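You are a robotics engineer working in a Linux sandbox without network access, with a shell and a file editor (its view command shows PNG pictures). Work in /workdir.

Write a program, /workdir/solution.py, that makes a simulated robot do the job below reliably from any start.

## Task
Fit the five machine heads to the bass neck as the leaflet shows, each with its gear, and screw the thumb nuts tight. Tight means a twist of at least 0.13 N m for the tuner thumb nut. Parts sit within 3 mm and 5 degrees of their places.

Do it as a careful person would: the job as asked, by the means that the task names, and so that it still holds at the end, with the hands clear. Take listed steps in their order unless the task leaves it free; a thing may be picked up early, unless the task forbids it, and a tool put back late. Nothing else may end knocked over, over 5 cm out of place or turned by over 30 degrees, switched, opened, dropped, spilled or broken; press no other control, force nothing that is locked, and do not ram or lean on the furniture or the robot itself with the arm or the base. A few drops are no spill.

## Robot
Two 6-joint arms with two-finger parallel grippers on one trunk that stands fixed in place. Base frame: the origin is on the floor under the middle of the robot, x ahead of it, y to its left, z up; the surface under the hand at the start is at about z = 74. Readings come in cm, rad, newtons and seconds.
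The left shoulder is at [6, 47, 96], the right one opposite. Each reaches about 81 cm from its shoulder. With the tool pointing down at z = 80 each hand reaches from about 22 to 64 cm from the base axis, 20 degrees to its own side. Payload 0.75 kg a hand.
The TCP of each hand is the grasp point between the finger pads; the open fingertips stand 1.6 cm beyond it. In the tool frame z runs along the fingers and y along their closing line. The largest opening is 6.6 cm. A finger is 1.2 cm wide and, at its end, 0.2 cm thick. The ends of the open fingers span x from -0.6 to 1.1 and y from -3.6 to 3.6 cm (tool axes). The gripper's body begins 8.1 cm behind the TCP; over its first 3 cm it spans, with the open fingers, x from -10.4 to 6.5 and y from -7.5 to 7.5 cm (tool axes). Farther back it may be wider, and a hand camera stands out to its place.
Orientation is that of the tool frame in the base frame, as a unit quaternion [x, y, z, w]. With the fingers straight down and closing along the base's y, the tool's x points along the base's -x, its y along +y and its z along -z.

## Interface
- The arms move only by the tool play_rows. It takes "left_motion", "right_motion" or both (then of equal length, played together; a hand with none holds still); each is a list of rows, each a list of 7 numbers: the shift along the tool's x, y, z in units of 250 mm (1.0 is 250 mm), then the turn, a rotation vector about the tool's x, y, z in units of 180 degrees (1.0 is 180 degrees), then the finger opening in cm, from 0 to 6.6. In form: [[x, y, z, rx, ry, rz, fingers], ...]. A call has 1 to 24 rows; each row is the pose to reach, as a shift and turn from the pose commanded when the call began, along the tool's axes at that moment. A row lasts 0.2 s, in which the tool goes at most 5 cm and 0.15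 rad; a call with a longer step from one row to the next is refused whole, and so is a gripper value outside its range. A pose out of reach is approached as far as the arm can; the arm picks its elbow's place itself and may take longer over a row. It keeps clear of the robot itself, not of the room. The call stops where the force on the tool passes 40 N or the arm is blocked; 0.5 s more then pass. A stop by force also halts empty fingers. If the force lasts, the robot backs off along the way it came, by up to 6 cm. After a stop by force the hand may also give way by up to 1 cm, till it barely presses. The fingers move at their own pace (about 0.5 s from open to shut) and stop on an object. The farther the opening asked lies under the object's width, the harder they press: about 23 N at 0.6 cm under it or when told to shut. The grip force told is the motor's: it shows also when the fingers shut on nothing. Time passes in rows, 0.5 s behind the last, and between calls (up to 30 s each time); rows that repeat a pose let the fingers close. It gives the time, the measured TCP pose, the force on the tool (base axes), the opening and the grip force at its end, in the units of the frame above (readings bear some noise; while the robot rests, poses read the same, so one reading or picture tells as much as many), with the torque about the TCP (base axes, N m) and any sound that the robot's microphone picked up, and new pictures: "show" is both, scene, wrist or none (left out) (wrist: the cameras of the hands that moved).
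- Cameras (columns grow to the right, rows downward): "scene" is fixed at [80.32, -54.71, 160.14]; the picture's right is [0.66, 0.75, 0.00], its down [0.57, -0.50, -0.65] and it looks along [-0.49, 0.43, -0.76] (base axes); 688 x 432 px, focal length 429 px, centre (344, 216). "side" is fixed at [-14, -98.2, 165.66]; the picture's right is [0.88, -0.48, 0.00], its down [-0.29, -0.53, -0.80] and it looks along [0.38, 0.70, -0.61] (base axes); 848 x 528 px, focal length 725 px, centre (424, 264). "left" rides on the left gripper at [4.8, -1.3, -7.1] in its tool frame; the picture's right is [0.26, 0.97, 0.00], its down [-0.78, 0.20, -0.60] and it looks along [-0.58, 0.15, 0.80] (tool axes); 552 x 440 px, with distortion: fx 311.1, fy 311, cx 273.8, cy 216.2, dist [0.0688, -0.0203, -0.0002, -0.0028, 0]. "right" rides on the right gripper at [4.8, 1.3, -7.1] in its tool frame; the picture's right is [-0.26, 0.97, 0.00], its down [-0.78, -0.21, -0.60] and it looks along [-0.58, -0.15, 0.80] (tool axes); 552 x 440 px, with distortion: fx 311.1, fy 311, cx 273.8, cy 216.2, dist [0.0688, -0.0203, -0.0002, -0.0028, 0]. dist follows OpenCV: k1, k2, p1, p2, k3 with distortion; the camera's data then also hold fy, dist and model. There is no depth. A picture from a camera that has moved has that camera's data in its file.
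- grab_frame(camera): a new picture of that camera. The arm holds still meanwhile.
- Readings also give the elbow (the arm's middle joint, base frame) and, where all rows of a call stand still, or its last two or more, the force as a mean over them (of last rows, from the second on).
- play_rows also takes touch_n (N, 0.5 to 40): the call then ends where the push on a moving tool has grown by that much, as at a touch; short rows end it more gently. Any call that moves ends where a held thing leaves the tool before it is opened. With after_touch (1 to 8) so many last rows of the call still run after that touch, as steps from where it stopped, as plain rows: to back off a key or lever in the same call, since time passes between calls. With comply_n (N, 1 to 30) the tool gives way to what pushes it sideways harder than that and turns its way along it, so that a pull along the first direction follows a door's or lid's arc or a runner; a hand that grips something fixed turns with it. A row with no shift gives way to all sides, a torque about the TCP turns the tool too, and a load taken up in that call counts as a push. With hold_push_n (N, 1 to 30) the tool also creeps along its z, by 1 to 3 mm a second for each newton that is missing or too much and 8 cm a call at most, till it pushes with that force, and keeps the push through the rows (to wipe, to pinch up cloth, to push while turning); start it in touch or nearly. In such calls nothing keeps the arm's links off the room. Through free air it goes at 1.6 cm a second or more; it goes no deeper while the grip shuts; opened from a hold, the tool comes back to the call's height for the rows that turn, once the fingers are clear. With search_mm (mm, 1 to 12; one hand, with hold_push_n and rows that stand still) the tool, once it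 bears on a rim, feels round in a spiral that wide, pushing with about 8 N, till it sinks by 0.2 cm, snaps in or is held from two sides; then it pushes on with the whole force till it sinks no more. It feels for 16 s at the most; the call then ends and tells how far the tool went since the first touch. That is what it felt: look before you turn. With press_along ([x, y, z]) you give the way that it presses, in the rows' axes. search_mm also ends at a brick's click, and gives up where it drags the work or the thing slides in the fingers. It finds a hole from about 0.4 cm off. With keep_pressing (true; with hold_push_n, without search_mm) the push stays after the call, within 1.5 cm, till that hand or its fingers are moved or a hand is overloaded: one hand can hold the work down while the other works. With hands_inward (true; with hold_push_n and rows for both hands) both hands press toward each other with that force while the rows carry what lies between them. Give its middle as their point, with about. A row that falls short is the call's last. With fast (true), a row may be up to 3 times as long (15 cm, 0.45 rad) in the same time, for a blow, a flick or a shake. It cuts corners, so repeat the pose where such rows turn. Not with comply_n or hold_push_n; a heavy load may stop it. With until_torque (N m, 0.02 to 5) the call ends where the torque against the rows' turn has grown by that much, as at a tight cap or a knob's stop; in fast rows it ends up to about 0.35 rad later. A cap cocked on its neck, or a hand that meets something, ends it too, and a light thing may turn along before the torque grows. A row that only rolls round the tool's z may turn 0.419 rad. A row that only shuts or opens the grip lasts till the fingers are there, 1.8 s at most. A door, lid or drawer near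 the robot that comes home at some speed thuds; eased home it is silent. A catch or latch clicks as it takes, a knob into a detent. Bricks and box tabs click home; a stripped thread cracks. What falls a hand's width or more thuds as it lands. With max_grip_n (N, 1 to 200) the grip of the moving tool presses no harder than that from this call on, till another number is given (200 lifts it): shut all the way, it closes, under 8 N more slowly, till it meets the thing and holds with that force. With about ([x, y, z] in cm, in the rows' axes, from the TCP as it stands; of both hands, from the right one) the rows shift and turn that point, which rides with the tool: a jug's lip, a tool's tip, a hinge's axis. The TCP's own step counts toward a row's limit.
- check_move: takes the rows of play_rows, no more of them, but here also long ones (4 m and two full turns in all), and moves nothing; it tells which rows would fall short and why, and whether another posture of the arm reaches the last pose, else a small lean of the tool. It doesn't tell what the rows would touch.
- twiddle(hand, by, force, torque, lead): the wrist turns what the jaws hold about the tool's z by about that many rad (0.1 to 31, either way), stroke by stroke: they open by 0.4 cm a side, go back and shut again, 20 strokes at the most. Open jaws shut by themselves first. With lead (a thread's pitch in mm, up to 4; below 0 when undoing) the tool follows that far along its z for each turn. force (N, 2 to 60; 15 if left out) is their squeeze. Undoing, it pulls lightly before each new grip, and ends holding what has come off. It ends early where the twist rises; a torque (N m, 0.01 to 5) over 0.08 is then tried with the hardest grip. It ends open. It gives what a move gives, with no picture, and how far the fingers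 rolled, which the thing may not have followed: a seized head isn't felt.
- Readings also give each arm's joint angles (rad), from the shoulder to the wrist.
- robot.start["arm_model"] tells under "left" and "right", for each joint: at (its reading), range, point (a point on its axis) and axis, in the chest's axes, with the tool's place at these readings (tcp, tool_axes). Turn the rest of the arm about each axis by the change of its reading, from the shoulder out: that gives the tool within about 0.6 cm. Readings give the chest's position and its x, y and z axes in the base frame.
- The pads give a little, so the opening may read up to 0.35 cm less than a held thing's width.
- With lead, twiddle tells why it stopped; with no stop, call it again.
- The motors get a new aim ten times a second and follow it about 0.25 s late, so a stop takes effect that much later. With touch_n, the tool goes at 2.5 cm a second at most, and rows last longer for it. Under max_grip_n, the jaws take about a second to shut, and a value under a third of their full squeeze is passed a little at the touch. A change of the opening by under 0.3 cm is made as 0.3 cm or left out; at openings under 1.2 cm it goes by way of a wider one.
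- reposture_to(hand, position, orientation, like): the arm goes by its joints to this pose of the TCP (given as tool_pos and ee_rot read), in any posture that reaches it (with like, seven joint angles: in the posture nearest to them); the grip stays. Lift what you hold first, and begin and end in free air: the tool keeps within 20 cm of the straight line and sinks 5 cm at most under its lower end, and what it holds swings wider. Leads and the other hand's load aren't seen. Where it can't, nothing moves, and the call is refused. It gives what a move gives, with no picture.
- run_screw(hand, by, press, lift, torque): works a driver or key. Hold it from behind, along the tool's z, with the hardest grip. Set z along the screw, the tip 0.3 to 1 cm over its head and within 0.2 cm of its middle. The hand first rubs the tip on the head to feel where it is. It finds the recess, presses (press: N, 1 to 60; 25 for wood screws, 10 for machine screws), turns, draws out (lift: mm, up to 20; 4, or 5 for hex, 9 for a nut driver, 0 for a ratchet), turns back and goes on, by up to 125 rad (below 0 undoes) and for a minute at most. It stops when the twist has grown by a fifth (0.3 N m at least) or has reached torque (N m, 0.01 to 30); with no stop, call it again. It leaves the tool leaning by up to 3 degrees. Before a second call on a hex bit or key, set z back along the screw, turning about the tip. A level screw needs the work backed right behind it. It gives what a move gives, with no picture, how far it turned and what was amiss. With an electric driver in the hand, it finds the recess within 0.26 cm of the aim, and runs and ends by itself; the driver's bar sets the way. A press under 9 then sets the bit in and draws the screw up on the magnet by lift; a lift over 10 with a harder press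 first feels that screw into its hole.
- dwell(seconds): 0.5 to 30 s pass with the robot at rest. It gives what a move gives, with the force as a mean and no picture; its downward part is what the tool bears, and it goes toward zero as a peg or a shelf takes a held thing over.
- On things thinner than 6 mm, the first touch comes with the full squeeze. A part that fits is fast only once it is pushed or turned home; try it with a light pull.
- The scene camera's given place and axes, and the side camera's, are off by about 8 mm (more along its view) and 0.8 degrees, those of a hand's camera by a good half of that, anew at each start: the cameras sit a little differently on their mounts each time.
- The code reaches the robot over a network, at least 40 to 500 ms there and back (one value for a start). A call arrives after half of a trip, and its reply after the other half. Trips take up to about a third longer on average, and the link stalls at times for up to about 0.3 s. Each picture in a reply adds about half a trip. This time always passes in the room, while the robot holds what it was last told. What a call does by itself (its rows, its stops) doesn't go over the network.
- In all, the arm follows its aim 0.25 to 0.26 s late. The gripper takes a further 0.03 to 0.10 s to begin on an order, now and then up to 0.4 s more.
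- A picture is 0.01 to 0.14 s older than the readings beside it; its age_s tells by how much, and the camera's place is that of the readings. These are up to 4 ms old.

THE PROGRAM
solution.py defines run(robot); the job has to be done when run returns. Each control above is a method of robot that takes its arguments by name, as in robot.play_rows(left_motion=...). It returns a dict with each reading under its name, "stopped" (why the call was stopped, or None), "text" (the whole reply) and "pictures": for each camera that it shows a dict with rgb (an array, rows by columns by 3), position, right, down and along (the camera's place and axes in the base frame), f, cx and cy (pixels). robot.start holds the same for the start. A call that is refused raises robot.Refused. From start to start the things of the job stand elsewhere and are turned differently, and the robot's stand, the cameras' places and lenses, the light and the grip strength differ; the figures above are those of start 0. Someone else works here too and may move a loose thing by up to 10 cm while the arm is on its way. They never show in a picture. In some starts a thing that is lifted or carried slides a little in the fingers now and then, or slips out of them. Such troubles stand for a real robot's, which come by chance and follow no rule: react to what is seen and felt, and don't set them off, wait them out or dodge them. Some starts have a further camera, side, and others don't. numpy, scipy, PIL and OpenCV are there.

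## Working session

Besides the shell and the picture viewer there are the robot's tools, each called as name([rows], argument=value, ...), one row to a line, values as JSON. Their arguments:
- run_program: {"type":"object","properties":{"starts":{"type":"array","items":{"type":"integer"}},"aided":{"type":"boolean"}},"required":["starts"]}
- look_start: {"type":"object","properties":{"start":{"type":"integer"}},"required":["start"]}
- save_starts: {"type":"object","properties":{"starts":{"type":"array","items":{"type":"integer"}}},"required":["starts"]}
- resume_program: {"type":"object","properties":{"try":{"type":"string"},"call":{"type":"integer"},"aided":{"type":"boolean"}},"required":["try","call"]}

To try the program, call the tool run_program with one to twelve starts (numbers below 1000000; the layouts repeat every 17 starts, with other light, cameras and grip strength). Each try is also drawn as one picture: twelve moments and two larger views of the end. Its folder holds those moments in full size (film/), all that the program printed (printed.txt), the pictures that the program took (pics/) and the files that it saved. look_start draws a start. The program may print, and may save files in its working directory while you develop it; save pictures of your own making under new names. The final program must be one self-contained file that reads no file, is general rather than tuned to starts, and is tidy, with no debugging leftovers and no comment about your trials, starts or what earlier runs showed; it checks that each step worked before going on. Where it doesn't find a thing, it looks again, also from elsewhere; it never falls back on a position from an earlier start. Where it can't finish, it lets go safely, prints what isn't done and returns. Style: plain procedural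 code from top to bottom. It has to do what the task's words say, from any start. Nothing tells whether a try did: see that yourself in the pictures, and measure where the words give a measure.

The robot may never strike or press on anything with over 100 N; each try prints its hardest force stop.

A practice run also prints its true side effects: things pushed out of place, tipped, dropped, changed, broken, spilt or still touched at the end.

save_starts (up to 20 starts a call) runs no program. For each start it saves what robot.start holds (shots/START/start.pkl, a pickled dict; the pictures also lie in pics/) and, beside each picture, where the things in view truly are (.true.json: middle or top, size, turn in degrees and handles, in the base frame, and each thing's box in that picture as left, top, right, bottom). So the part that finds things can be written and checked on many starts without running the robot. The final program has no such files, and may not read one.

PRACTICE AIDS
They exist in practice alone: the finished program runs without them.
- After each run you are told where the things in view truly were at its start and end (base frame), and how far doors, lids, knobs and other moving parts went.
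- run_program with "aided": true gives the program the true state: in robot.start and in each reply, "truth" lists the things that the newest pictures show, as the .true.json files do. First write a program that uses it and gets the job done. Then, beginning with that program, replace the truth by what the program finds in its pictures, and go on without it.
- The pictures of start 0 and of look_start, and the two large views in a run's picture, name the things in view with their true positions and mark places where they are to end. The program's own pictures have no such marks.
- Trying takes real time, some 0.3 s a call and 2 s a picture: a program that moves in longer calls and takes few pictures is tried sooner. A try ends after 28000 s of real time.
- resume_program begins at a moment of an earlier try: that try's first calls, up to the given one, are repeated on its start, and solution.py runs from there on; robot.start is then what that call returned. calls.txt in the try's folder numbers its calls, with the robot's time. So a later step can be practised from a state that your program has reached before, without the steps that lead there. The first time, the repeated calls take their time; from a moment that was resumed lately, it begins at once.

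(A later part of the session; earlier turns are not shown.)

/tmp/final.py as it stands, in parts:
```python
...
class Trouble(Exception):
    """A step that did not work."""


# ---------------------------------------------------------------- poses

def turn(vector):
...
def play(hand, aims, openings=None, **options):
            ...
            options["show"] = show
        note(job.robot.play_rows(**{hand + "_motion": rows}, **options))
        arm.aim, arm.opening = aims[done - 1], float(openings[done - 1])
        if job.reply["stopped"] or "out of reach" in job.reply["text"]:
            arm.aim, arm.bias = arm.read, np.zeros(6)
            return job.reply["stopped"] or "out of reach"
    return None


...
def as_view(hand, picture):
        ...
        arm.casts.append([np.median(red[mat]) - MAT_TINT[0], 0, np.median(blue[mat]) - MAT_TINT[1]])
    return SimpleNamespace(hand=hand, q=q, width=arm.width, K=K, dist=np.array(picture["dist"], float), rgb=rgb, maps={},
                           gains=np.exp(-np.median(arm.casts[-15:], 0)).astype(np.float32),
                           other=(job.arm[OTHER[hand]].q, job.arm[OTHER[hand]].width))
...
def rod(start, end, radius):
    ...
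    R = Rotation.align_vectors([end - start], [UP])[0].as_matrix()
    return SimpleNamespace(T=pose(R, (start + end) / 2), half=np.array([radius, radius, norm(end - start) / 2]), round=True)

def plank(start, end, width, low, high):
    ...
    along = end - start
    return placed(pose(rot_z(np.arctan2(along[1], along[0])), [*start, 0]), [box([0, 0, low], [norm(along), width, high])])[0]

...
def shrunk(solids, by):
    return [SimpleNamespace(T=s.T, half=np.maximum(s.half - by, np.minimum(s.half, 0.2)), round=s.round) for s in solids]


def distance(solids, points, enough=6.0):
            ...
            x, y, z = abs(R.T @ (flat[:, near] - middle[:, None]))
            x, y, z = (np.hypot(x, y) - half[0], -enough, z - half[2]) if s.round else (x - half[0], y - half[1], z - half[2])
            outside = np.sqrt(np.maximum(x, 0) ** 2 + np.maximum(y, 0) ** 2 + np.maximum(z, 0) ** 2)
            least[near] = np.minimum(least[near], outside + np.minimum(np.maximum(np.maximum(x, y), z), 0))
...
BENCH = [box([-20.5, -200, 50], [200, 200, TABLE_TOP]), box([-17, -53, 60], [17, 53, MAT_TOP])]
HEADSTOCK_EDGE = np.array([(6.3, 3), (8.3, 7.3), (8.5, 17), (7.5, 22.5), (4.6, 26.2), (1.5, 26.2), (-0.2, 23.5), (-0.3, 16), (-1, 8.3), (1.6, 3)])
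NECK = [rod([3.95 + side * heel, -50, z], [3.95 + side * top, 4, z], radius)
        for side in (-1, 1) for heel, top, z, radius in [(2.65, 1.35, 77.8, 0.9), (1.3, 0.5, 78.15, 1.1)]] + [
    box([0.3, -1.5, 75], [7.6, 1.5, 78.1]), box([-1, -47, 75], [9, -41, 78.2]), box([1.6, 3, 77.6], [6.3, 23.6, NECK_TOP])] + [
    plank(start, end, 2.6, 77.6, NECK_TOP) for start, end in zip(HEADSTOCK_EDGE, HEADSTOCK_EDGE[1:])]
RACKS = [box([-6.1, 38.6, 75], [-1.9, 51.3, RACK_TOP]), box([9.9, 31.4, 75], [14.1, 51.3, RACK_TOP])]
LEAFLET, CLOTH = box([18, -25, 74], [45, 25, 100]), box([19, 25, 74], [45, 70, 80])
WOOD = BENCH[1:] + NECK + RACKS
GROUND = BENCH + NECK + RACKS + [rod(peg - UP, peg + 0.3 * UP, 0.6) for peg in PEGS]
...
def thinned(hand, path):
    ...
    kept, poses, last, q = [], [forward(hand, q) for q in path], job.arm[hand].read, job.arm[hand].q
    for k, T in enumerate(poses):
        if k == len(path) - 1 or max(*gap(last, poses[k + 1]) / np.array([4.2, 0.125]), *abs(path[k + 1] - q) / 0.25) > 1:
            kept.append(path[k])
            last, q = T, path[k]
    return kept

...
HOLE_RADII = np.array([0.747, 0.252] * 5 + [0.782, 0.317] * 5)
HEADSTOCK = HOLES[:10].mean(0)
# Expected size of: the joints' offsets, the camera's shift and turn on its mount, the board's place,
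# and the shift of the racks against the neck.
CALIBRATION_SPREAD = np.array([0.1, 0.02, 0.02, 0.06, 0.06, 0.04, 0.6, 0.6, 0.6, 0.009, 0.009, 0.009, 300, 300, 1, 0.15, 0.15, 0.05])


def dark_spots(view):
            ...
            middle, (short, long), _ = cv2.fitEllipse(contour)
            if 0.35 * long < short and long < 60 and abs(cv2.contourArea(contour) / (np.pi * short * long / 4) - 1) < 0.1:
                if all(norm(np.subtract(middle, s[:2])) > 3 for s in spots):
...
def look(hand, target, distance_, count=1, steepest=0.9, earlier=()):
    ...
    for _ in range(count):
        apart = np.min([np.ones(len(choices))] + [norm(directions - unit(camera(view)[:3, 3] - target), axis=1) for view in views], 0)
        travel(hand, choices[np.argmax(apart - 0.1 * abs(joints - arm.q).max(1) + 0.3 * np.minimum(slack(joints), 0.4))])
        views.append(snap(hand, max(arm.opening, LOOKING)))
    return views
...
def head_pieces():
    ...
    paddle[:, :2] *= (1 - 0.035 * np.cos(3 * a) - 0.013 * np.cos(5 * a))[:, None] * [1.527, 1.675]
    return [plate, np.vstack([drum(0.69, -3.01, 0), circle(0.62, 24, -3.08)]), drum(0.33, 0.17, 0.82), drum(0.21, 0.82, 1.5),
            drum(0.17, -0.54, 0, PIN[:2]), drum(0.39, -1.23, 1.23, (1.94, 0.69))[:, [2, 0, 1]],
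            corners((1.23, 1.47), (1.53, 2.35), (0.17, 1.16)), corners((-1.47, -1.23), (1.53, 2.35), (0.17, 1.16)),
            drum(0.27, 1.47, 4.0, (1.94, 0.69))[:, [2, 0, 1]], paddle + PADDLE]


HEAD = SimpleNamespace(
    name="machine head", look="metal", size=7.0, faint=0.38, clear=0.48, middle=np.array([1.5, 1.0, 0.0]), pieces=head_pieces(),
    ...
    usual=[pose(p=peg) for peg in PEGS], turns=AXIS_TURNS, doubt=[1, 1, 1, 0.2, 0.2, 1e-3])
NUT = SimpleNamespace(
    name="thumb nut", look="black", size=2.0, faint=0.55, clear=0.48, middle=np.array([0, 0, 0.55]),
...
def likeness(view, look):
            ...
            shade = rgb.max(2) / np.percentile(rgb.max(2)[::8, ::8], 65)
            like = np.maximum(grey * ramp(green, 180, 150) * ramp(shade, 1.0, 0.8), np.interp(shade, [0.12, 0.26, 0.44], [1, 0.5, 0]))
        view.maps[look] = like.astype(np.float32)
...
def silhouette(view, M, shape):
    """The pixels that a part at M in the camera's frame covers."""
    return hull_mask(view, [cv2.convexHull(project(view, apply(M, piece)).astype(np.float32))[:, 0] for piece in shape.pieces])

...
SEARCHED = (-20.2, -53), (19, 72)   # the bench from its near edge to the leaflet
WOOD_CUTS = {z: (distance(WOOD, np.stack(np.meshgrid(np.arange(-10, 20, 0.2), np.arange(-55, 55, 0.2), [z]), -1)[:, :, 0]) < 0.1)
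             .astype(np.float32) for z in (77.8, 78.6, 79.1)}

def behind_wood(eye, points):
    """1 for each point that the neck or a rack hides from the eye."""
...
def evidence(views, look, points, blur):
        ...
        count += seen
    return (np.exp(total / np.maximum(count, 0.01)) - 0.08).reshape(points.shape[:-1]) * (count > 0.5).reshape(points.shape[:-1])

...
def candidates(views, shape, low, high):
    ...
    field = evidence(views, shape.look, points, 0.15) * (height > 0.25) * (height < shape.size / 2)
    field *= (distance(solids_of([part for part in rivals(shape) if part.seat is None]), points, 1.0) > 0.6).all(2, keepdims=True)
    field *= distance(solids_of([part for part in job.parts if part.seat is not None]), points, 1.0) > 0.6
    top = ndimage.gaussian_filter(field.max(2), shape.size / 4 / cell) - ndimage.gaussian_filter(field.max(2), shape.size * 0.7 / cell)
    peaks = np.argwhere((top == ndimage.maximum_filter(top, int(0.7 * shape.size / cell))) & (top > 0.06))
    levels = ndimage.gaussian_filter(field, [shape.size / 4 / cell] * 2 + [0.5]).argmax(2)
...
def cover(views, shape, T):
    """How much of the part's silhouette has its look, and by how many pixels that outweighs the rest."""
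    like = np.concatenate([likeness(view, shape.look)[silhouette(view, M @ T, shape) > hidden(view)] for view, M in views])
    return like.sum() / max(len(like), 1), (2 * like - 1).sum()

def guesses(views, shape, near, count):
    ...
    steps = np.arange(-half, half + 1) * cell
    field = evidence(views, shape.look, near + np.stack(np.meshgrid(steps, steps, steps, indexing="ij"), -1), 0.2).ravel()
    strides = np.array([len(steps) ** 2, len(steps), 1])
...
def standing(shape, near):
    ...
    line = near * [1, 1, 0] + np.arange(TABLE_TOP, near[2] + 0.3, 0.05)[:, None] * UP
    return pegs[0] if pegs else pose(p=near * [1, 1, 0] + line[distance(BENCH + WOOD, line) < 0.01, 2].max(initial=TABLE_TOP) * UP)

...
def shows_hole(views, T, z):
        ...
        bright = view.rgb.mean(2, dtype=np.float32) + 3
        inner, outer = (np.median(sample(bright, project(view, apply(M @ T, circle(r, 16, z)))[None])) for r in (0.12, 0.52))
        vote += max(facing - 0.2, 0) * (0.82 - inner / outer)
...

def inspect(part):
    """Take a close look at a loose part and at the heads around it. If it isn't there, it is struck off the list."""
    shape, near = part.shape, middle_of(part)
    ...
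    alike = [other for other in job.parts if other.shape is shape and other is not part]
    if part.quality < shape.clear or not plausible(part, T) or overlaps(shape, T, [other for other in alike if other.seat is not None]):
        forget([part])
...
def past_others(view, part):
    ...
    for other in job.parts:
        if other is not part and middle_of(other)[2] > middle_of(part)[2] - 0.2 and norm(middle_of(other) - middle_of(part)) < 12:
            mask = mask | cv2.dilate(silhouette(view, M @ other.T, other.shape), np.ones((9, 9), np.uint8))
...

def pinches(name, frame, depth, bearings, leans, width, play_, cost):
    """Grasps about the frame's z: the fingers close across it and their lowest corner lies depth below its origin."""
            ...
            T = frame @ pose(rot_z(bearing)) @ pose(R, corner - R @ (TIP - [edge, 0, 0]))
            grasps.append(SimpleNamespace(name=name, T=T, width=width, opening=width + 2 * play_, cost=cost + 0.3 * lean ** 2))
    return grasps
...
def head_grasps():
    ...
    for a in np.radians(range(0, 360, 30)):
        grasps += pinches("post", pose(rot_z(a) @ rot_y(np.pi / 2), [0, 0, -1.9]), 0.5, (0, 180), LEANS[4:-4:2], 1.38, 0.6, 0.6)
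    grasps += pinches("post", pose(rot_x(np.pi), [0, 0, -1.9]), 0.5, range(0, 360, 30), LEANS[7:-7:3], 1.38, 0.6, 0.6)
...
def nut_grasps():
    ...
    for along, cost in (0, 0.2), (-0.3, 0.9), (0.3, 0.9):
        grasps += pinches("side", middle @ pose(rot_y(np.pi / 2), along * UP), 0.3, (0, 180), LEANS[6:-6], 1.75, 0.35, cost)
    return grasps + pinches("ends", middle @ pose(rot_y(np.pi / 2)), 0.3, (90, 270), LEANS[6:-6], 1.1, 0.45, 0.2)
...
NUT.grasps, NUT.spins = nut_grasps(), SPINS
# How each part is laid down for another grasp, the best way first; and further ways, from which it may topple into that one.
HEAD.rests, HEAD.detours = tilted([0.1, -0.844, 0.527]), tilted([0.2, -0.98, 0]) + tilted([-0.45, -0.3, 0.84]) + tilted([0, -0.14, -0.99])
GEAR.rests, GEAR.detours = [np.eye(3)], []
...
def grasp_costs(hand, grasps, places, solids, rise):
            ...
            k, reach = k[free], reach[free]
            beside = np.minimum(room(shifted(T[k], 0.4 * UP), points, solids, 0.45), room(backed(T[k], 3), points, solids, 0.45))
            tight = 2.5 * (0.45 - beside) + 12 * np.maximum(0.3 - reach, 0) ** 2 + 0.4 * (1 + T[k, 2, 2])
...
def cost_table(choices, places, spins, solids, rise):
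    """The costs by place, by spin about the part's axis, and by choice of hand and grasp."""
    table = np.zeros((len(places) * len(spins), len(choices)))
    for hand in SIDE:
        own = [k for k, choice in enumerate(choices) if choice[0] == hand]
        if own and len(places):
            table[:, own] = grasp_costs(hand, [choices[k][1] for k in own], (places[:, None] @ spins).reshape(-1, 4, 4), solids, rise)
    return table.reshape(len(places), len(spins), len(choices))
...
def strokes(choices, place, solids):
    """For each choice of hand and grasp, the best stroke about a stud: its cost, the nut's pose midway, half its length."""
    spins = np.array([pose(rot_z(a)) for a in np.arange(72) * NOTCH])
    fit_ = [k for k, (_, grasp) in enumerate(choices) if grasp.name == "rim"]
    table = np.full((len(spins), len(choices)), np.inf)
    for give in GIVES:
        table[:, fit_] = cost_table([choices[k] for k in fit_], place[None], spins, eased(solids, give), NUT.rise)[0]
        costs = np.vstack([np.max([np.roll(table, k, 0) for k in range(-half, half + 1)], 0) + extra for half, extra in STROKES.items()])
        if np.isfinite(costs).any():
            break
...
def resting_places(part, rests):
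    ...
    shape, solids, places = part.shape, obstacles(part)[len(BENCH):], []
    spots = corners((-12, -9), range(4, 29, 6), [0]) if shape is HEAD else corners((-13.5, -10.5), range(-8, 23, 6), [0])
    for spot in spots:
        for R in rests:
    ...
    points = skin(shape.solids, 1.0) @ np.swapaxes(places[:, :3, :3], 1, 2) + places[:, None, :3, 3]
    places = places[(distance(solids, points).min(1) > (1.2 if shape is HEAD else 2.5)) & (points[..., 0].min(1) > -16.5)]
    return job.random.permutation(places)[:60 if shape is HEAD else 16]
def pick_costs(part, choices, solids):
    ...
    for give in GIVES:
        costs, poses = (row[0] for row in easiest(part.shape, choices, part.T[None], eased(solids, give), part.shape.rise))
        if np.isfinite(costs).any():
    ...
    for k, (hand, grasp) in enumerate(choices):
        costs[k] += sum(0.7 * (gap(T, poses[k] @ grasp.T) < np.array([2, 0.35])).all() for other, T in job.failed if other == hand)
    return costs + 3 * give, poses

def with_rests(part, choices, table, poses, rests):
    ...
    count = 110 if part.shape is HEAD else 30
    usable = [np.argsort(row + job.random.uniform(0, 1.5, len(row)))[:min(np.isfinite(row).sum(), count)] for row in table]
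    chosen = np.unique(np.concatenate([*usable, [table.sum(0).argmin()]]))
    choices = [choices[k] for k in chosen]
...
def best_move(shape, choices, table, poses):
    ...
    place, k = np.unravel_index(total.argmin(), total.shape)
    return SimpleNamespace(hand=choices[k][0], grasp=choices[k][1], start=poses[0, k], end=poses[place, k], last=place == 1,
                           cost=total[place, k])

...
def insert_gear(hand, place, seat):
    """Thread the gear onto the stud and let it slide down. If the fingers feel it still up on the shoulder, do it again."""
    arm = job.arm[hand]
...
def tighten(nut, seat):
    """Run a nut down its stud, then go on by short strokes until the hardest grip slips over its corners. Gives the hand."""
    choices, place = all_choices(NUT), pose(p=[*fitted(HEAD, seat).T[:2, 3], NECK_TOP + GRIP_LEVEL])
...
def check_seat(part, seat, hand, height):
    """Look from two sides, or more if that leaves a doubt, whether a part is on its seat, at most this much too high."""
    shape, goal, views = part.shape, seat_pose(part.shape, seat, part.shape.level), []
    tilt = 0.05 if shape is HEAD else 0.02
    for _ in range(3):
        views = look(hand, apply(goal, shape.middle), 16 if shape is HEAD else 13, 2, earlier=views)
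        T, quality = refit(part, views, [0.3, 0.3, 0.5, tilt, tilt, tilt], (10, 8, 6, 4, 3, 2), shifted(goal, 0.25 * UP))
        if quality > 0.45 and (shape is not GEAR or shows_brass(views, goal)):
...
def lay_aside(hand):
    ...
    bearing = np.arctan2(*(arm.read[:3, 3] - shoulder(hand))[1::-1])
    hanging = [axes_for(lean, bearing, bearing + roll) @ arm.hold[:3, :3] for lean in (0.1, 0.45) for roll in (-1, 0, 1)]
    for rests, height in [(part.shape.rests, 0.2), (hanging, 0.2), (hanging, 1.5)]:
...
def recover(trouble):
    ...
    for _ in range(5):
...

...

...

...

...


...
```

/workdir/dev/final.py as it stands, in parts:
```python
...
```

```bash
cd /workdir && cat > /tmp/tidy.py <<'E'
import sys; sys.path.insert(0,'/workdir/dev')
from sub import *
f='src/30_camera.py'
sub(f,'''    return SimpleNamespace(hand=hand, q=q, width=arm.width, K=K, dist=np.array(picture["dist"], float), rgb=rgb, maps={},
                           gains=np.exp(-np.median(arm.casts[-15:], 0)).astype(np.float32),''','''    return SimpleNamespace(hand=hand, q=q, width=arm.width, K=K, dist=np.array(picture["dist"], float), rgb=rgb,
                           maps={}, gains=np.exp(-np.median(arm.casts[-15:], 0)).astype(np.float32),''')
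f='src/35_room.py'
sub(f,'''    return SimpleNamespace(T=pose(R, (start + end) / 2), half=np.array([radius, radius, norm(end - start) / 2]), round=True)''',
'''    half = np.array([radius, radius, norm(end - start) / 2])
    return SimpleNamespace(T=pose(R, (start + end) / 2), half=half, round=True)''')
sub(f,'''    return placed(pose(rot_z(np.arctan2(along[1], along[0])), [*start, 0]), [box([0, 0, low], [norm(along), width, high])])[0]''',
'''    frame = pose(rot_z(np.arctan2(along[1], along[0])), [*start, 0])
    return placed(frame, [box([0, 0, low], [norm(along), width, high])])[0]''')
sub(f,'''    return [SimpleNamespace(T=s.T, half=np.maximum(s.half - by, np.minimum(s.half, 0.2)), round=s.round) for s in solids]''',
'''    return [SimpleNamespace(T=s.T, half=np.maximum(s.half - by, np.minimum(s.half, 0.2)), round=s.round)
            for s in solids]''')
sub(f,'''            x, y, z = (np.hypot(x, y) - half[0], -enough, z - half[2]) if s.round else (x - half[0], y - half[1], z - half[2])
''','''            x, y = (np.hypot(x, y) - half[0], -enough) if s.round else (x - half[0], y - half[1])
            z = z - half[2]
''')
swap(f,'HEADSTOCK_EDGE = ','RACKS = ','''HEADSTOCK_EDGE = np.array([(6.3, 3), (8.3, 7.3), (8.5, 17), (7.5, 22.5), (4.6, 26.2),
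                           (1.5, 26.2), (-0.2, 23.5), (-0.3, 16), (-1, 8.3), (1.6, 3)])
NECK = [rod([3.95 + side * heel, -50, z], [3.95 + side * top, 4, z], radius)
        for side in (-1, 1) for heel, top, z, radius in [(2.65, 1.35, 77.8, 0.9), (1.3, 0.5, 78.15, 1.1)]]
NECK += [box([0.3, -1.5, 75], [7.6, 1.5, 78.1]), box([-1, -47, 75], [9, -41, 78.2])]   # the two rests
NECK += [box([1.6, 3, 77.6], [6.3, 23.6, NECK_TOP])]
NECK += [plank(start, end, 2.6, 77.6, NECK_TOP) for start, end in zip(HEADSTOCK_EDGE, HEADSTOCK_EDGE[1:])]
''')
sub(f,'''    for k, T in enumerate(poses):
        if k == len(path) - 1 or max(*gap(last, poses[k + 1]) / np.array([4.2, 0.125]), *abs(path[k + 1] - q) / 0.25) > 1:
            kept.append(path[k])
            last, q = T, path[k]
    return kept''','''    for k, T in enumerate(poses[:-1]):
        if max(*gap(last, poses[k + 1]) / np.array([4.2, 0.125]), *abs(path[k + 1] - q) / 0.25) > 1:
            kept.append(path[k])
            last, q = T, path[k]
    return kept + [path[-1]]''')
f='src/40_holes.py'
sub(f,'''CALIBRATION_SPREAD = np.array([0.1, 0.02, 0.02, 0.06, 0.06, 0.04, 0.6, 0.6, 0.6, 0.009, 0.009, 0.009, 300, 300, 1, 0.15, 0.15, 0.05])''',
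'''CALIBRATION_SPREAD = np.array([0.1, 0.02, 0.02, 0.06, 0.06, 0.04, 0.6, 0.6, 0.6, 0.009, 0.009, 0.009,
                               300, 300, 1, 0.15, 0.15, 0.05])''')
sub(f,'''            if 0.35 * long < short and long < 60 and abs(cv2.contourArea(contour) / (np.pi * short * long / 4) - 1) < 0.1:''',
'''            area = np.pi * short * long / 4
            if 0.35 * long < short and long < 60 and abs(cv2.contourArea(contour) / area - 1) < 0.1:''')
f='src/45_survey.py'
sub(f,'''        apart = np.min([np.ones(len(choices))] + [norm(directions - unit(camera(view)[:3, 3] - target), axis=1) for view in views], 0)
        travel(hand, choices[np.argmax(apart - 0.1 * abs(joints - arm.q).max(1) + 0.3 * np.minimum(slack(joints), 0.4))])
''','''        used = [unit(camera(view)[:3, 3] - target) for view in views]
        apart = np.min([np.ones(len(choices))] + [norm(directions - direction, axis=1) for direction in used], 0)
        merit = apart - 0.1 * abs(joints - arm.q).max(1) + 0.3 * np.minimum(slack(joints), 0.4)
        travel(hand, choices[merit.argmax()])
''')
f='src/50_shapes.py'
sub(f,'''    return [plate, np.vstack([drum(0.69, -3.01, 0), circle(0.62, 24, -3.08)]), drum(0.33, 0.17, 0.82), drum(0.21, 0.82, 1.5),
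            drum(0.17, -0.54, 0, PIN[:2]), drum(0.39, -1.23, 1.23, (1.94, 0.69))[:, [2, 0, 1]],
            corners((1.23, 1.47), (1.53, 2.35), (0.17, 1.16)), corners((-1.47, -1.23), (1.53, 2.35), (0.17, 1.16)),
            drum(0.27, 1.47, 4.0, (1.94, 0.69))[:, [2, 0, 1]], paddle + PADDLE]''','''    post, pin = np.vstack([drum(0.69, -3.01, 0), circle(0.62, 24, -3.08)]), drum(0.17, -0.54, 0, PIN[:2])
    shoulder_, stud = drum(0.33, 0.17, 0.82), drum(0.21, 0.82, 1.5)
    worm, shaft = (drum(*size, (1.94, 0.69))[:, [2, 0, 1]] for size in [(0.39, -1.23, 1.23), (0.27, 1.47, 4.0)])
    bearings = [corners(xs, (1.53, 2.35), (0.17, 1.16)) for xs in [(1.23, 1.47), (-1.47, -1.23)]]
    return [plate, post, shoulder_, stud, pin, worm, *bearings, shaft, paddle + PADDLE]''')
swap(f,'HEAD = SimpleNamespace(','NUT = SimpleNamespace(','''# A shape has pieces for its outline, solids for keeping clear, core points for the rough search and the places where
# it usually stands. A fit above faint gets a part listed, and a close look must confirm it with one above clear.
HEAD = SimpleNamespace(
    name="machine head", look="metal", size=7.0, faint=0.38, clear=0.48, middle=np.array([1.5, 1.0, 0.0]),
    pieces=head_pieces(),
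    solids=[box([-1.54, -1.45, 0], [1.54, 2.53, 0.18]), rod([0, 0, -3.15], [0, 0, 0], 0.7),
            rod([0, 0, 0], [0, 0, 1.6], 0.34), rod([-1.25, 1.94, 0.69], [1.25, 1.94, 0.69], 0.42),
            rod([1.4, 1.94, 0.7], [4, 1.94, 0.7], 0.27),
            box([-1.48, 1.53, 0], [-1.22, 2.35, 1.17]), box([1.22, 1.53, 0], [1.48, 2.35, 1.17]),
            rod([5.3, 1.94, 0.5], [5.3, 1.94, 0.9], 1.68), rod([0, 1.9, -0.55], [0, 1.9, 0], 0.2)],
    core=np.vstack([corners((-1.1, 0, 1.1), (-1, 0.5, 2), [0.1]), corners((-0.3, 0.3), [0], (-1, -1.8, -2.7)),
                    [[0, 0, 1.1]], corners((-1, 0, 1, 2.2, 3.2), [1.94], [0.7]), circle(1.15, 8) + PADDLE, PADDLE]),
    usual=RACK_SEATS, turns=Rotation.random(4000, random_state=0).as_matrix(), doubt=[1, 1, 1, 0.3, 0.3, 0.3])
OVERHANG = SimpleNamespace(pieces=HEAD.pieces[-2:])   # the paddle and its shaft, which stand out over the mat
AXIS_TURNS = np.array([np.eye(3)] + [rot_z(a) @ rot_y(tilt)
                                     for tilt in (0.5, 1.0, np.pi / 2) for a in np.arange(12) * np.pi / 6])
GEAR = SimpleNamespace(
    name="gear", look="brass", size=2.7, faint=0.5, clear=0.5, middle=np.array([0, 0, 0.35]),
    pieces=[drum(1.31, 0, 0.7, n=40)],
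    solids=[rod([0, 0, 0], [0, 0, 0.7], 1.36)], core=drum(1.1, 0.1, 0.6, n=8),
    usual=[pose(p=peg) for peg in PEGS], turns=AXIS_TURNS, doubt=[1, 1, 1, 0.2, 0.2, 1e-3])
''')
sub(f,'''            like = np.maximum(grey * ramp(green, 180, 150) * ramp(shade, 1.0, 0.8), np.interp(shade, [0.12, 0.26, 0.44], [1, 0.5, 0]))''',
'''            dark = np.interp(shade, [0.12, 0.26, 0.44], [1, 0.5, 0])
            like = np.maximum(grey * ramp(green, 180, 150) * ramp(shade, 1.0, 0.8), dark)''')
sub(f,'''    return hull_mask(view, [cv2.convexHull(project(view, apply(M, piece)).astype(np.float32))[:, 0] for piece in shape.pieces])''',
'''    pixels = [project(view, apply(M, piece)).astype(np.float32) for piece in shape.pieces]
    return hull_mask(view, [cv2.convexHull(piece)[:, 0] for piece in pixels])''')
f='src/55_find.py'
swap(f,'WOOD_CUTS = ','def behind_wood','''

def wood_cut(z):
    """A map of where the neck and the racks are at the level z."""
    grid = np.stack(np.meshgrid(np.arange(-10, 20, 0.2), np.arange(-55, 55, 0.2), [z]), -1)[:, :, 0]
    return (distance(WOOD, grid) < 0.1).astype(np.float32)


WOOD_CUTS = {z: wood_cut(z) for z in (77.8, 78.6, 79.1)}


''')
sub(f,'''    return (np.exp(total / np.maximum(count, 0.01)) - 0.08).reshape(points.shape[:-1]) * (count > 0.5).reshape(points.shape[:-1])''',
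'''    return ((np.exp(total / np.maximum(count, 0.01)) - 0.08) * (count > 0.5)).reshape(points.shape[:-1])''')
sub(f,'''    field *= (distance(solids_of([part for part in rivals(shape) if part.seat is None]), points, 1.0) > 0.6).all(2, keepdims=True)
''','''    lying = solids_of([part for part in rivals(shape) if part.seat is None])
    field *= (distance(lying, points, 1.0) > 0.6).all(2, keepdims=True)
''')
sub(f,'''    top = ndimage.gaussian_filter(field.max(2), shape.size / 4 / cell) - ndimage.gaussian_filter(field.max(2), shape.size * 0.7 / cell)
''','''    top = np.subtract(*(ndimage.gaussian_filter(field.max(2), shape.size * share / cell) for share in (0.25, 0.7)))
''')
sub(f,'''    like = np.concatenate([likeness(view, shape.look)[silhouette(view, M @ T, shape) > hidden(view)] for view, M in views])''',
'''    like = np.concatenate([likeness(view, shape.look)[silhouette(view, M @ T, shape) > hidden(view)]
                           for view, M in views])''')
sub(f,'''    field = evidence(views, shape.look, near + np.stack(np.meshgrid(steps, steps, steps, indexing="ij"), -1), 0.2).ravel()''',
'''    grid = np.stack(np.meshgrid(steps, steps, steps, indexing="ij"), -1)
    field = evidence(views, shape.look, near + grid, 0.2).ravel()''')
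sub(f,'''    return pegs[0] if pegs else pose(p=near * [1, 1, 0] + line[distance(BENCH + WOOD, line) < 0.01, 2].max(initial=TABLE_TOP) * UP)''',
'''    floor = line[distance(BENCH + WOOD, line) < 0.01, 2].max(initial=TABLE_TOP)
    return pegs[0] if pegs else pose(p=[*near[:2], floor])''')
sub(f,'''        inner, outer = (np.median(sample(bright, project(view, apply(M @ T, circle(r, 16, z)))[None])) for r in (0.12, 0.52))''',
'''        rings = project(view, apply(M @ T, [circle(0.12, 16, z), circle(0.52, 16, z)]))
        inner, outer = np.median(sample(bright, rings), 1)''')
sub(f,'''    if part.quality < shape.clear or not plausible(part, T) or overlaps(shape, T, [other for other in alike if other.seat is not None]):''',
'''    seated = [other for other in alike if other.seat is not None]
    if part.quality < shape.clear or not plausible(part, T) or overlaps(shape, T, seated):''')
sub(f,'''        if other is not part and middle_of(other)[2] > middle_of(part)[2] - 0.2 and norm(middle_of(other) - middle_of(part)) < 12:''',
'''        apart = middle_of(other) - middle_of(part)
        if other is not part and apart[2] > -0.2 and norm(apart) < 12:''')
f='src/60_grasps.py'
sub(f,'''            grasps.append(SimpleNamespace(name=name, T=T, width=width, opening=width + 2 * play_, cost=cost + 0.3 * lean ** 2))''',
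'''            grasps.append(SimpleNamespace(name=name, T=T, width=width, opening=width + 2 * spare,
                                          cost=cost + 0.3 * lean ** 2))''')
sub(f,'leans, width, play_, cost):','leans, width, spare, cost):')
sub(f,'''        grasps += pinches("post", pose(rot_z(a) @ rot_y(np.pi / 2), [0, 0, -1.9]), 0.5, (0, 180), LEANS[4:-4:2], 1.38, 0.6, 0.6)''',
'''        across = pose(rot_z(a) @ rot_y(np.pi / 2), [0, 0, -1.9])
        grasps += pinches("post", across, 0.5, (0, 180), LEANS[4:-4:2], 1.38, 0.6, 0.6)''')
sub(f,'''        grasps += pinches("side", middle @ pose(rot_y(np.pi / 2), along * UP), 0.3, (0, 180), LEANS[6:-6], 1.75, 0.35, cost)''',
'''        across = middle @ pose(rot_y(np.pi / 2), along * UP)
        grasps += pinches("side", across, 0.3, (0, 180), LEANS[6:-6], 1.75, 0.35, cost)''')
sub(f,'''# How each part is laid down for another grasp, the best way first; and further ways, from which it may topple into that one.
HEAD.rests, HEAD.detours = tilted([0.1, -0.844, 0.527]), tilted([0.2, -0.98, 0]) + tilted([-0.45, -0.3, 0.84]) + tilted([0, -0.14, -0.99])''',
'''# How each part is laid down for another grasp, the best way first; and detours, from which it may topple into that.
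HEAD.rests = tilted([0.1, -0.844, 0.527])
HEAD.detours = tilted([0.2, -0.98, 0]) + tilted([-0.45, -0.3, 0.84]) + tilted([0, -0.14, -0.99])''')
sub(f,'''            beside = np.minimum(room(shifted(T[k], 0.4 * UP), points, solids, 0.45), room(backed(T[k], 3), points, solids, 0.45))''',
'''            beside = np.minimum(*(room(P, points, solids, 0.45) for P in (shifted(T[k], 0.4 * UP), backed(T[k], 3))))''')
sub(f,'''    table = np.zeros((len(places) * len(spins), len(choices)))
''','''    spun = (places[:, None] @ spins).reshape(-1, 4, 4)
    table = np.zeros((len(spun), len(choices)))
''')
sub(f,'''[choices[k][1] for k in own], (places[:, None] @ spins).reshape(-1, 4, 4), solids, rise)''','''[choices[k][1] for k in own], spun, solids, rise)''')
sub(f,'''    """For each choice of hand and grasp, the best stroke about a stud: its cost, the nut's pose midway, half its length."""''',
'''    """For each choice of hand and grasp, the best stroke about a stud: its cost, the nut's pose midway, its half."""''')
sub(f,'''        costs = np.vstack([np.max([np.roll(table, k, 0) for k in range(-half, half + 1)], 0) + extra for half, extra in STROKES.items()])''',
'''        costs = np.vstack([np.max([np.roll(table, k, 0) for k in range(-half, half + 1)], 0) + extra
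                           for half, extra in STROKES.items()])''')
sub(f,'''    fit_ = [k for k, (_, grasp) in enumerate(choices) if grasp.name == "rim"]''','''    rims = [k for k, (_, grasp) in enumerate(choices) if grasp.name == "rim"]''')
sub(f,'''        table[:, fit_] = cost_table([choices[k] for k in fit_],''','''        table[:, rims] = cost_table([choices[k] for k in rims],''')
sub(f,'''    spots = corners((-12, -9), range(4, 29, 6), [0]) if shape is HEAD else corners((-13.5, -10.5), range(-8, 23, 6), [0])
    for spot in spots:''','''    xs, ys, spare = ((-12, -9), range(4, 29, 6), 1.2) if shape is HEAD else ((-13.5, -10.5), range(-8, 23, 6), 2.5)
    for spot in corners(xs, ys, [0]):''')
sub(f,'''.min(1) > (1.2 if shape is HEAD else 2.5)) & (points''','''.min(1) > spare) & (points''')
sub(f,'''        costs, poses = (row[0] for row in easiest(part.shape, choices, part.T[None], eased(solids, give), part.shape.rise))''',
'''        (costs,), (poses,) = easiest(part.shape, choices, part.T[None], eased(solids, give), part.shape.rise)''')
sub(f,'''        costs[k] += sum(0.7 * (gap(T, poses[k] @ grasp.T) < np.array([2, 0.35])).all() for other, T in job.failed if other == hand)''',
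'''        costs[k] += sum(0.7 * (gap(T, poses[k] @ grasp.T) < np.array([2, 0.35])).all()
                        for other, T in job.failed if other == hand)''')
sub(f,'''    usable = [np.argsort(row + job.random.uniform(0, 1.5, len(row)))[:min(np.isfinite(row).sum(), count)] for row in table]''',
'''    usable = [np.argsort(row + job.random.uniform(0, 1.5, len(row)))[:min(np.isfinite(row).sum(), count)]
              for row in table]''')
sub(f,'''    return SimpleNamespace(hand=choices[k][0], grasp=choices[k][1], start=poses[0, k], end=poses[place, k], last=place == 1,
                           cost=total[place, k])''','''    return SimpleNamespace(hand=choices[k][0], grasp=choices[k][1], start=poses[0, k], end=poses[place, k],
                           last=place == 1, cost=total[place, k])''')
sub('src/65_handle.py','''    """Thread the gear onto the stud and let it slide down. If the fingers feel it still up on the shoulder, do it again."""''',
'''    """Thread the gear onto the stud and let it slide down; again if the fingers feel it still up on the shoulder."""''')
sub('src/70_screw.py','''    """Run a nut down its stud, then go on by short strokes until the hardest grip slips over its corners. Gives the hand."""''',
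'''    """Run a nut down its stud, then on by short strokes till the hardest grip slips over its corners.

    Gives the hand that did it.
    """''')
f='src/80_job.py'
sub(f,'''    """Look from two sides, or more if that leaves a doubt, whether a part is on its seat, at most this much too high."""''',
'''    """Look from two sides, or more if in doubt, whether a part is on its seat, at most this much too high."""''')
sub(f,'''    tilt = 0.05 if shape is HEAD else 0.02
''','''    spread = [0.3, 0.3, 0.5] + 3 * [0.05 if shape is HEAD else 0.02]
''')
sub(f,'''refit(part, views, [0.3, 0.3, 0.5, tilt, tilt, tilt], (10,''','''refit(part, views, spread, (10,''')
sub(f,'''    hanging = [axes_for(lean, bearing, bearing + roll) @ arm.hold[:3, :3] for lean in (0.1, 0.45) for roll in (-1, 0, 1)]''',
'''    hanging = [axes_for(lean, bearing, bearing + roll) @ arm.hold[:3, :3]
               for lean in (0.1, 0.45) for roll in (-1, 0, 1)]''')
sub(f,'''    return [pose(R, middle - R @ PADDLE) for middle in middles for face in facing for R in face @ SPINS[np.r_[-6:7:2], :3, :3]]''',
'''    spins = SPINS[np.r_[-6:7:2], :3, :3]
    return [pose(R, middle - R @ PADDLE) for middle in middles for face in facing for R in face @ spins]''')
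swap(f,'        there = reach_cost(SimpleNamespace','    if np.isinf(best[0]):','''        there = reach_cost(SimpleNamespace(shape=NUT, T=shifted(nut.T, shifts[-1])), solids + later) + 0.05 * length
        swept = np.vstack([shifts, UP, 2 * UP, 3 * UP])[:, None]
        starts = np.array([T for T in paddle_poses(nut, way)
                           if there < best[0] and distance(solids[len(BENCH):], apply(T, body) + swept).min() > 0.4])
        if len(starts) and heads:
            costs = [easiest(HEAD, choices, shifted(starts, by), solids, 3)[0] for by in shifts[[0, length // 2, -1]]]
            total = there + np.max(costs, 0) + np.array(picks)[:, None]
            head, start, k = np.unravel_index(total.argmin(), total.shape)
            if total.min() < best[0]:
                step = SimpleNamespace(hand=choices[k][0], grasp=choices[k][1], end=starts[start])
                best = total.min(), heads[head], step, shifts[-1]
''')
swap(f,'def in_the_way(part):','def uncover','''def in_the_way(part):
    """The seats without a nut whose machine heads must come off to take a part from the mat, or to push a nut with."""
    if part.shape is HEAD or middle_of(part)[2] > NECK_TOP - 1 or reach_cost(part, obstacles(part)) < 2:
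        return []
    heads = {seat: fitted(HEAD, seat) for seat in range(len(SEATS))}
    apart = {seat: norm(apply(heads[seat].T, PADDLE) - middle_of(part)) for seat in heads if not fitted(NUT, seat)}
    bare = sorted(apart, key=apart.get)
    costs = [reach_cost(part, FURNITURE + solids_of([heads[seat] for seat in heads if seat not in bare[:count]]))
             for count in range(4)]
    for count in (1, 2, 3):
        if costs[count] < min(costs[0] - 0.3, 2 + count):
            return bare[:count]
    if part.shape is NUT and np.isinf(costs[0]):
        return bare[:1] + [seat for seat in bare[1:2] if apart[seat] < 8]
    return []


''')
swap(f,'    job.arm = {hand: SimpleNamespace(calibration','    note(robot.start)','''    job.arm = {hand: SimpleNamespace(calibration=np.r_[np.zeros(12), SEARCH_FROM, np.zeros(3)], views=[],
                                     information=np.diag(CALIBRATION_SPREAD ** -2.0), casts=[np.zeros(3)],
                                     opening=WIDE, way=np.zeros(6), bias=np.zeros(6), part=None, hold=None)
               for hand in SIDE}
''')
sub('src/40_holes.py','''HEADSTOCK = HOLES[:10].mean(0)
''','''HEADSTOCK = HOLES[:10].mean(0)
SEARCH_FROM = (46.0, -14.0, 0.0)   # the search for the board begins about this spot of the bench, in the base frame
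''')
sub(f,'''        lacking = [shape.name for shape in (HEAD, GEAR, NUT) if not fitted(shape, seat)]
        if seat not in job.tight:
            print("Not done at hole %d: %s" % (seat + 1, "no " + ", ".join(lacking) if lacking else "the thumb nut isn't tight"))''',
'''        lacking = ["no " + shape.name for shape in (HEAD, GEAR, NUT) if not fitted(shape, seat)]
        if seat not in job.tight:
            print("Not done at hole %d: %s" % (seat + 1, ", ".join(lacking) or "the thumb nut isn't tight"))''')
E
python3 /tmp/tidy.py && python3 dev/final.py /tmp/final.py && awk 'length>120 {print FNR": "$0}' /tmp/final.py; cat dev/sub.py; sed -n 1,25p src/55_find.py
```

```text
2160 lines
def sub(p,a,b):
    p='/workdir/'+p; s=open(p).read(); assert s.count(a)==1,(p,a,s.count(a)); open(p,'w').write(s.replace(a,b))
def swap(p,start,end,new):
    """replace from the text start up to (not including) the text end; end None = to the end of the file"""
    p='/workdir/'+p; s=open(p).read(); a=s.index(start); b=len(s) if end is None else s.index(end,a+1); open(p,'w').write(s[:a]+new+s[b:])
# ---------------------------------------------------------------- finding the parts

SEARCHED = (-20.2, -53), (19, 72)   # the bench from its near edge to the leaflet


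def wood_cut(z):
    """A map of where the neck and the racks are at the level z."""
    grid = np.stack(np.meshgrid(np.arange(-10, 20, 0.2), np.arange(-55, 55, 0.2), [z]), -1)[:, :, 0]
    return (distance(WOOD, grid) < 0.1).astype(np.float32)


WOOD_CUTS = {z: wood_cut(z) for z in (77.8, 78.6, 79.1)}


def behind_wood(eye, points):
    """1 for each point that the neck or a rack hides from the eye."""
    behind = np.zeros(points.shape[:2], np.float32)
    for z, cut in WOOD_CUTS.items():
        share = (z - points[..., 2:]) / np.maximum(eye[2] - points[..., 2:], 0.1)
        crossing = (points + share * (eye - points))[..., :2]
        behind = np.maximum(behind, sample(cut, (crossing + [10, 55]) / 0.2) * (share[..., 0] > 0))
    return behind


def evidence(views, look, points, blur):
```

```bash
cd /workdir && python3 - <<'E'
import sys; sys.path.insert(0,'/workdir/dev')
from sub import *
sub('src/10_math.py','''    """A step that did not work."""
''','''    """A step that did not work."""


MISHAPS = Trouble, ValueError, cv2.error   # the last two where a picture gives nothing to reckon with
''')
sub('src/20_arm.py','''        note(job.robot.play_rows(**{hand + "_motion": rows}, **options))
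''','''        try:
            note(job.robot.play_rows(**{hand + "_motion": rows}, **options))
        except job.robot.Refused as refusal:
            raise Trouble("a move of the %s hand was refused: %s" % (hand, refusal))
''')
f='src/80_job.py'
sub(f,'''    print("Trying again:", trouble)
''','''    print("Trying again:", trouble)
    if not isinstance(trouble, Trouble): print('BUG', __import__('traceback').format_exc())  # DEV
''')
sub(f,'''        except Trouble as further:
            print("And then:", further)
''','''        except MISHAPS as further:
            print("And then:", further)
            if not isinstance(further, Trouble): print('BUG', __import__('traceback').format_exc())  # DEV
''')
sub(f,'''                    inspect(part)
                except Trouble as trouble:''','''                    inspect(part)
                except MISHAPS as trouble:''')
sub(f,'''                fit_part(shape, seat, attempts[shape.name, seat])
        except Trouble as trouble:''','''                fit_part(shape, seat, attempts[shape.name, seat])
        except MISHAPS as trouble:''')
sub(f,'''    except (Trouble, robot.Refused) as trouble:
        print("Giving up:", trouble)
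''','''    except MISHAPS as trouble:
        print("Giving up:", trouble)
        if not isinstance(trouble, Trouble): print('BUG', __import__('traceback').format_exc())  # DEV
''')
sub(f,'''        except (Trouble, robot.Refused) as trouble:
            print("While clearing''','''        except MISHAPS as trouble:
            print("While clearing''')
E
cat > dev/lint.py <<'E'
import ast,sys,builtins,dis,types
src=open(sys.argv[1]).read(); code=compile(src,'f','exec'); g={}; exec(code,g)
used=set()
def walk(c):
    for i in dis.get_instructions(c):
        if i.opname in('LOAD_GLOBAL','LOAD_NAME'):
            used.add(i.argval)
            if i.argval not in g and not hasattr(builtins,i.argval): print('undefined',i.argval,c.co_name)
    for k in c.co_consts:
        if isinstance(k,types.CodeType): walk(k)
walk(code)
print('unused globals',[n for n in g if n not in used and not n.startswith('__')])
t=ast.parse(src)
for f in ast.walk(t):
    if isinstance(f,ast.FunctionDef):
        st={n.id for n in ast.walk(f) if isinstance(n,ast.Name) and isinstance(n.ctx,ast.Store)}|{a.arg for a in f.args.args}
        ld={n.id for n in ast.walk(f) if isinstance(n,ast.Name) and isinstance(n.ctx,ast.Load)}
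        if st-ld-{'_'}: print('unused in',f.name,st-ld-{'_'})
        if st&set(g): print('shadows in',f.name,st&set(g))
at={}
for n in ast.walk(t):
    if isinstance(n,ast.Attribute): at.setdefault(n.attr,set()).add(type(n.ctx).__name__)
print('attrs never read',[a for a,c in at.items() if 'Load' not in c])
E
python3 dev/final.py /tmp/final.py; python3 dev/lint.py /tmp/final.py
cat > dev/t_same.py <<'E'
exec(open('/workdir/dev/lib.py').read())
import hashlib
def h(*a): return hashlib.md5(b''.join(np.round(np.nan_to_num(np.asarray(x,float),posinf=99),3).__add__(0.0).tobytes() for x in a)).hexdigest()[:8]
print('const',h(*[s.T for s in FURNITURE],*[s.half for s in FURNITURE]),h(*HEAD.pieces),h(HEAD.core,*[s.T for s in HEAD.solids]),h(*[g.T for sh in (HEAD,GEAR,NUT) for g in sh.grasps]),h(HEAD.rests,HEAD.detours),h(*WOOD_CUTS.values()))
V=survey_views('050_start17'); keep_=job.parts; job.parts=[]
list_parts(V,NUT,(-23,-53),(21,72)); print([(middle_of(p).round(2),round(float(p.quality),3),round(shows_hole(V,p.T,1.1),3)) for p in job.parts])
job.parts=keep_; job.random=np.random.default_rng(1); job.neck=np.zeros(3)
for p in loose(HEAD)[:3]:
    s=plan(p,seat_pose(HEAD,0,0)); print(s.hand,s.grasp.name,round(s.cost,3),h(s.start,s.end))
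nut=loose(NUT)[0]; nut.T=pose(p=[4.0,-10,75.3])
try:
    hd,st,sh=plan_shove(nut,[]); print(middle_of(hd).round(1),st.hand,st.grasp.name,h(st.end),sh)
except Trouble as e: print(e)
load_cp('050_start17/cp_brass.pkl'); job.random=np.random.default_rng(1)
nut=loose(NUT)[0]
for xy in [(-1.05,13),(-3,8),(10.5,15),(-10,0)]:
    nut.T=pose(p=[*xy,75.3]); print(in_the_way(nut))
s=plan(nut,seat_pose(NUT,2,NUT.release)); print(s.hand,s.grasp.name,round(s.cost,3),h(s.start,s.end))
a=job.arm['left']; print(h(thinned('left',joint_way(a.q,a.q+0.7))))
def travel(hand,goal,opening=None): print(h(goal)); job.arm[hand].q=joints_for(hand,goal)
def snap(hand,o=None): return SimpleNamespace(hand=hand,q=job.arm[hand].q)
look('left',np.array([-3,12,76.]),16,3)
E
export OMP_NUM_THREADS=1; (SRC=old/src10 python3 dev/t_same.py > /tmp/a.txt 2>&1 & python3 dev/t_same.py > /tmp/b.txt 2>&1; wait; diff /tmp/a.txt /tmp/b.txt; cat /tmp/b.txt)
```

```text
2166 lines
unused globals ['run']
shadows in inverse {'swing'}
shadows in hole_middle {'fit'}
shadows in likeness {'look'}
shadows in edges {'look'}
shadows in evidence {'look'}
unused in feel_in {'attempt'}
attrs never read ['force']
const 979f5f02 df9406ac 32a1b8bb 20960392 3bfc943e a9ee68ea
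[(array([ -0.04, -30.61,  75.85]), 0.867, np.float64(-0.64)), (array([ -0.16, -17.59,  75.87]), 0.84, np.float64(-0.883)), (array([-13.75,   8.8 ,  75.78]), 0.797, np.float64(-0.346)), (array([10.7 , -4.28, 75.86]), 0.756, np.float64(-1.025)), (array([-6.69,  8.12, 75.86]), 0.744, np.float64(-1.09))]
left plate 1.808 19b0f205
left plate 2.463 129349fc
left plate 1.604 861386b3
the thumb nut can't be pushed anywhere
[3]
[2]
[1, 0]
[]
right rim 0.0 d2fdb7a0
22b46046
95df3e30
3747cf9f
8d80e470
28b55dd4
```

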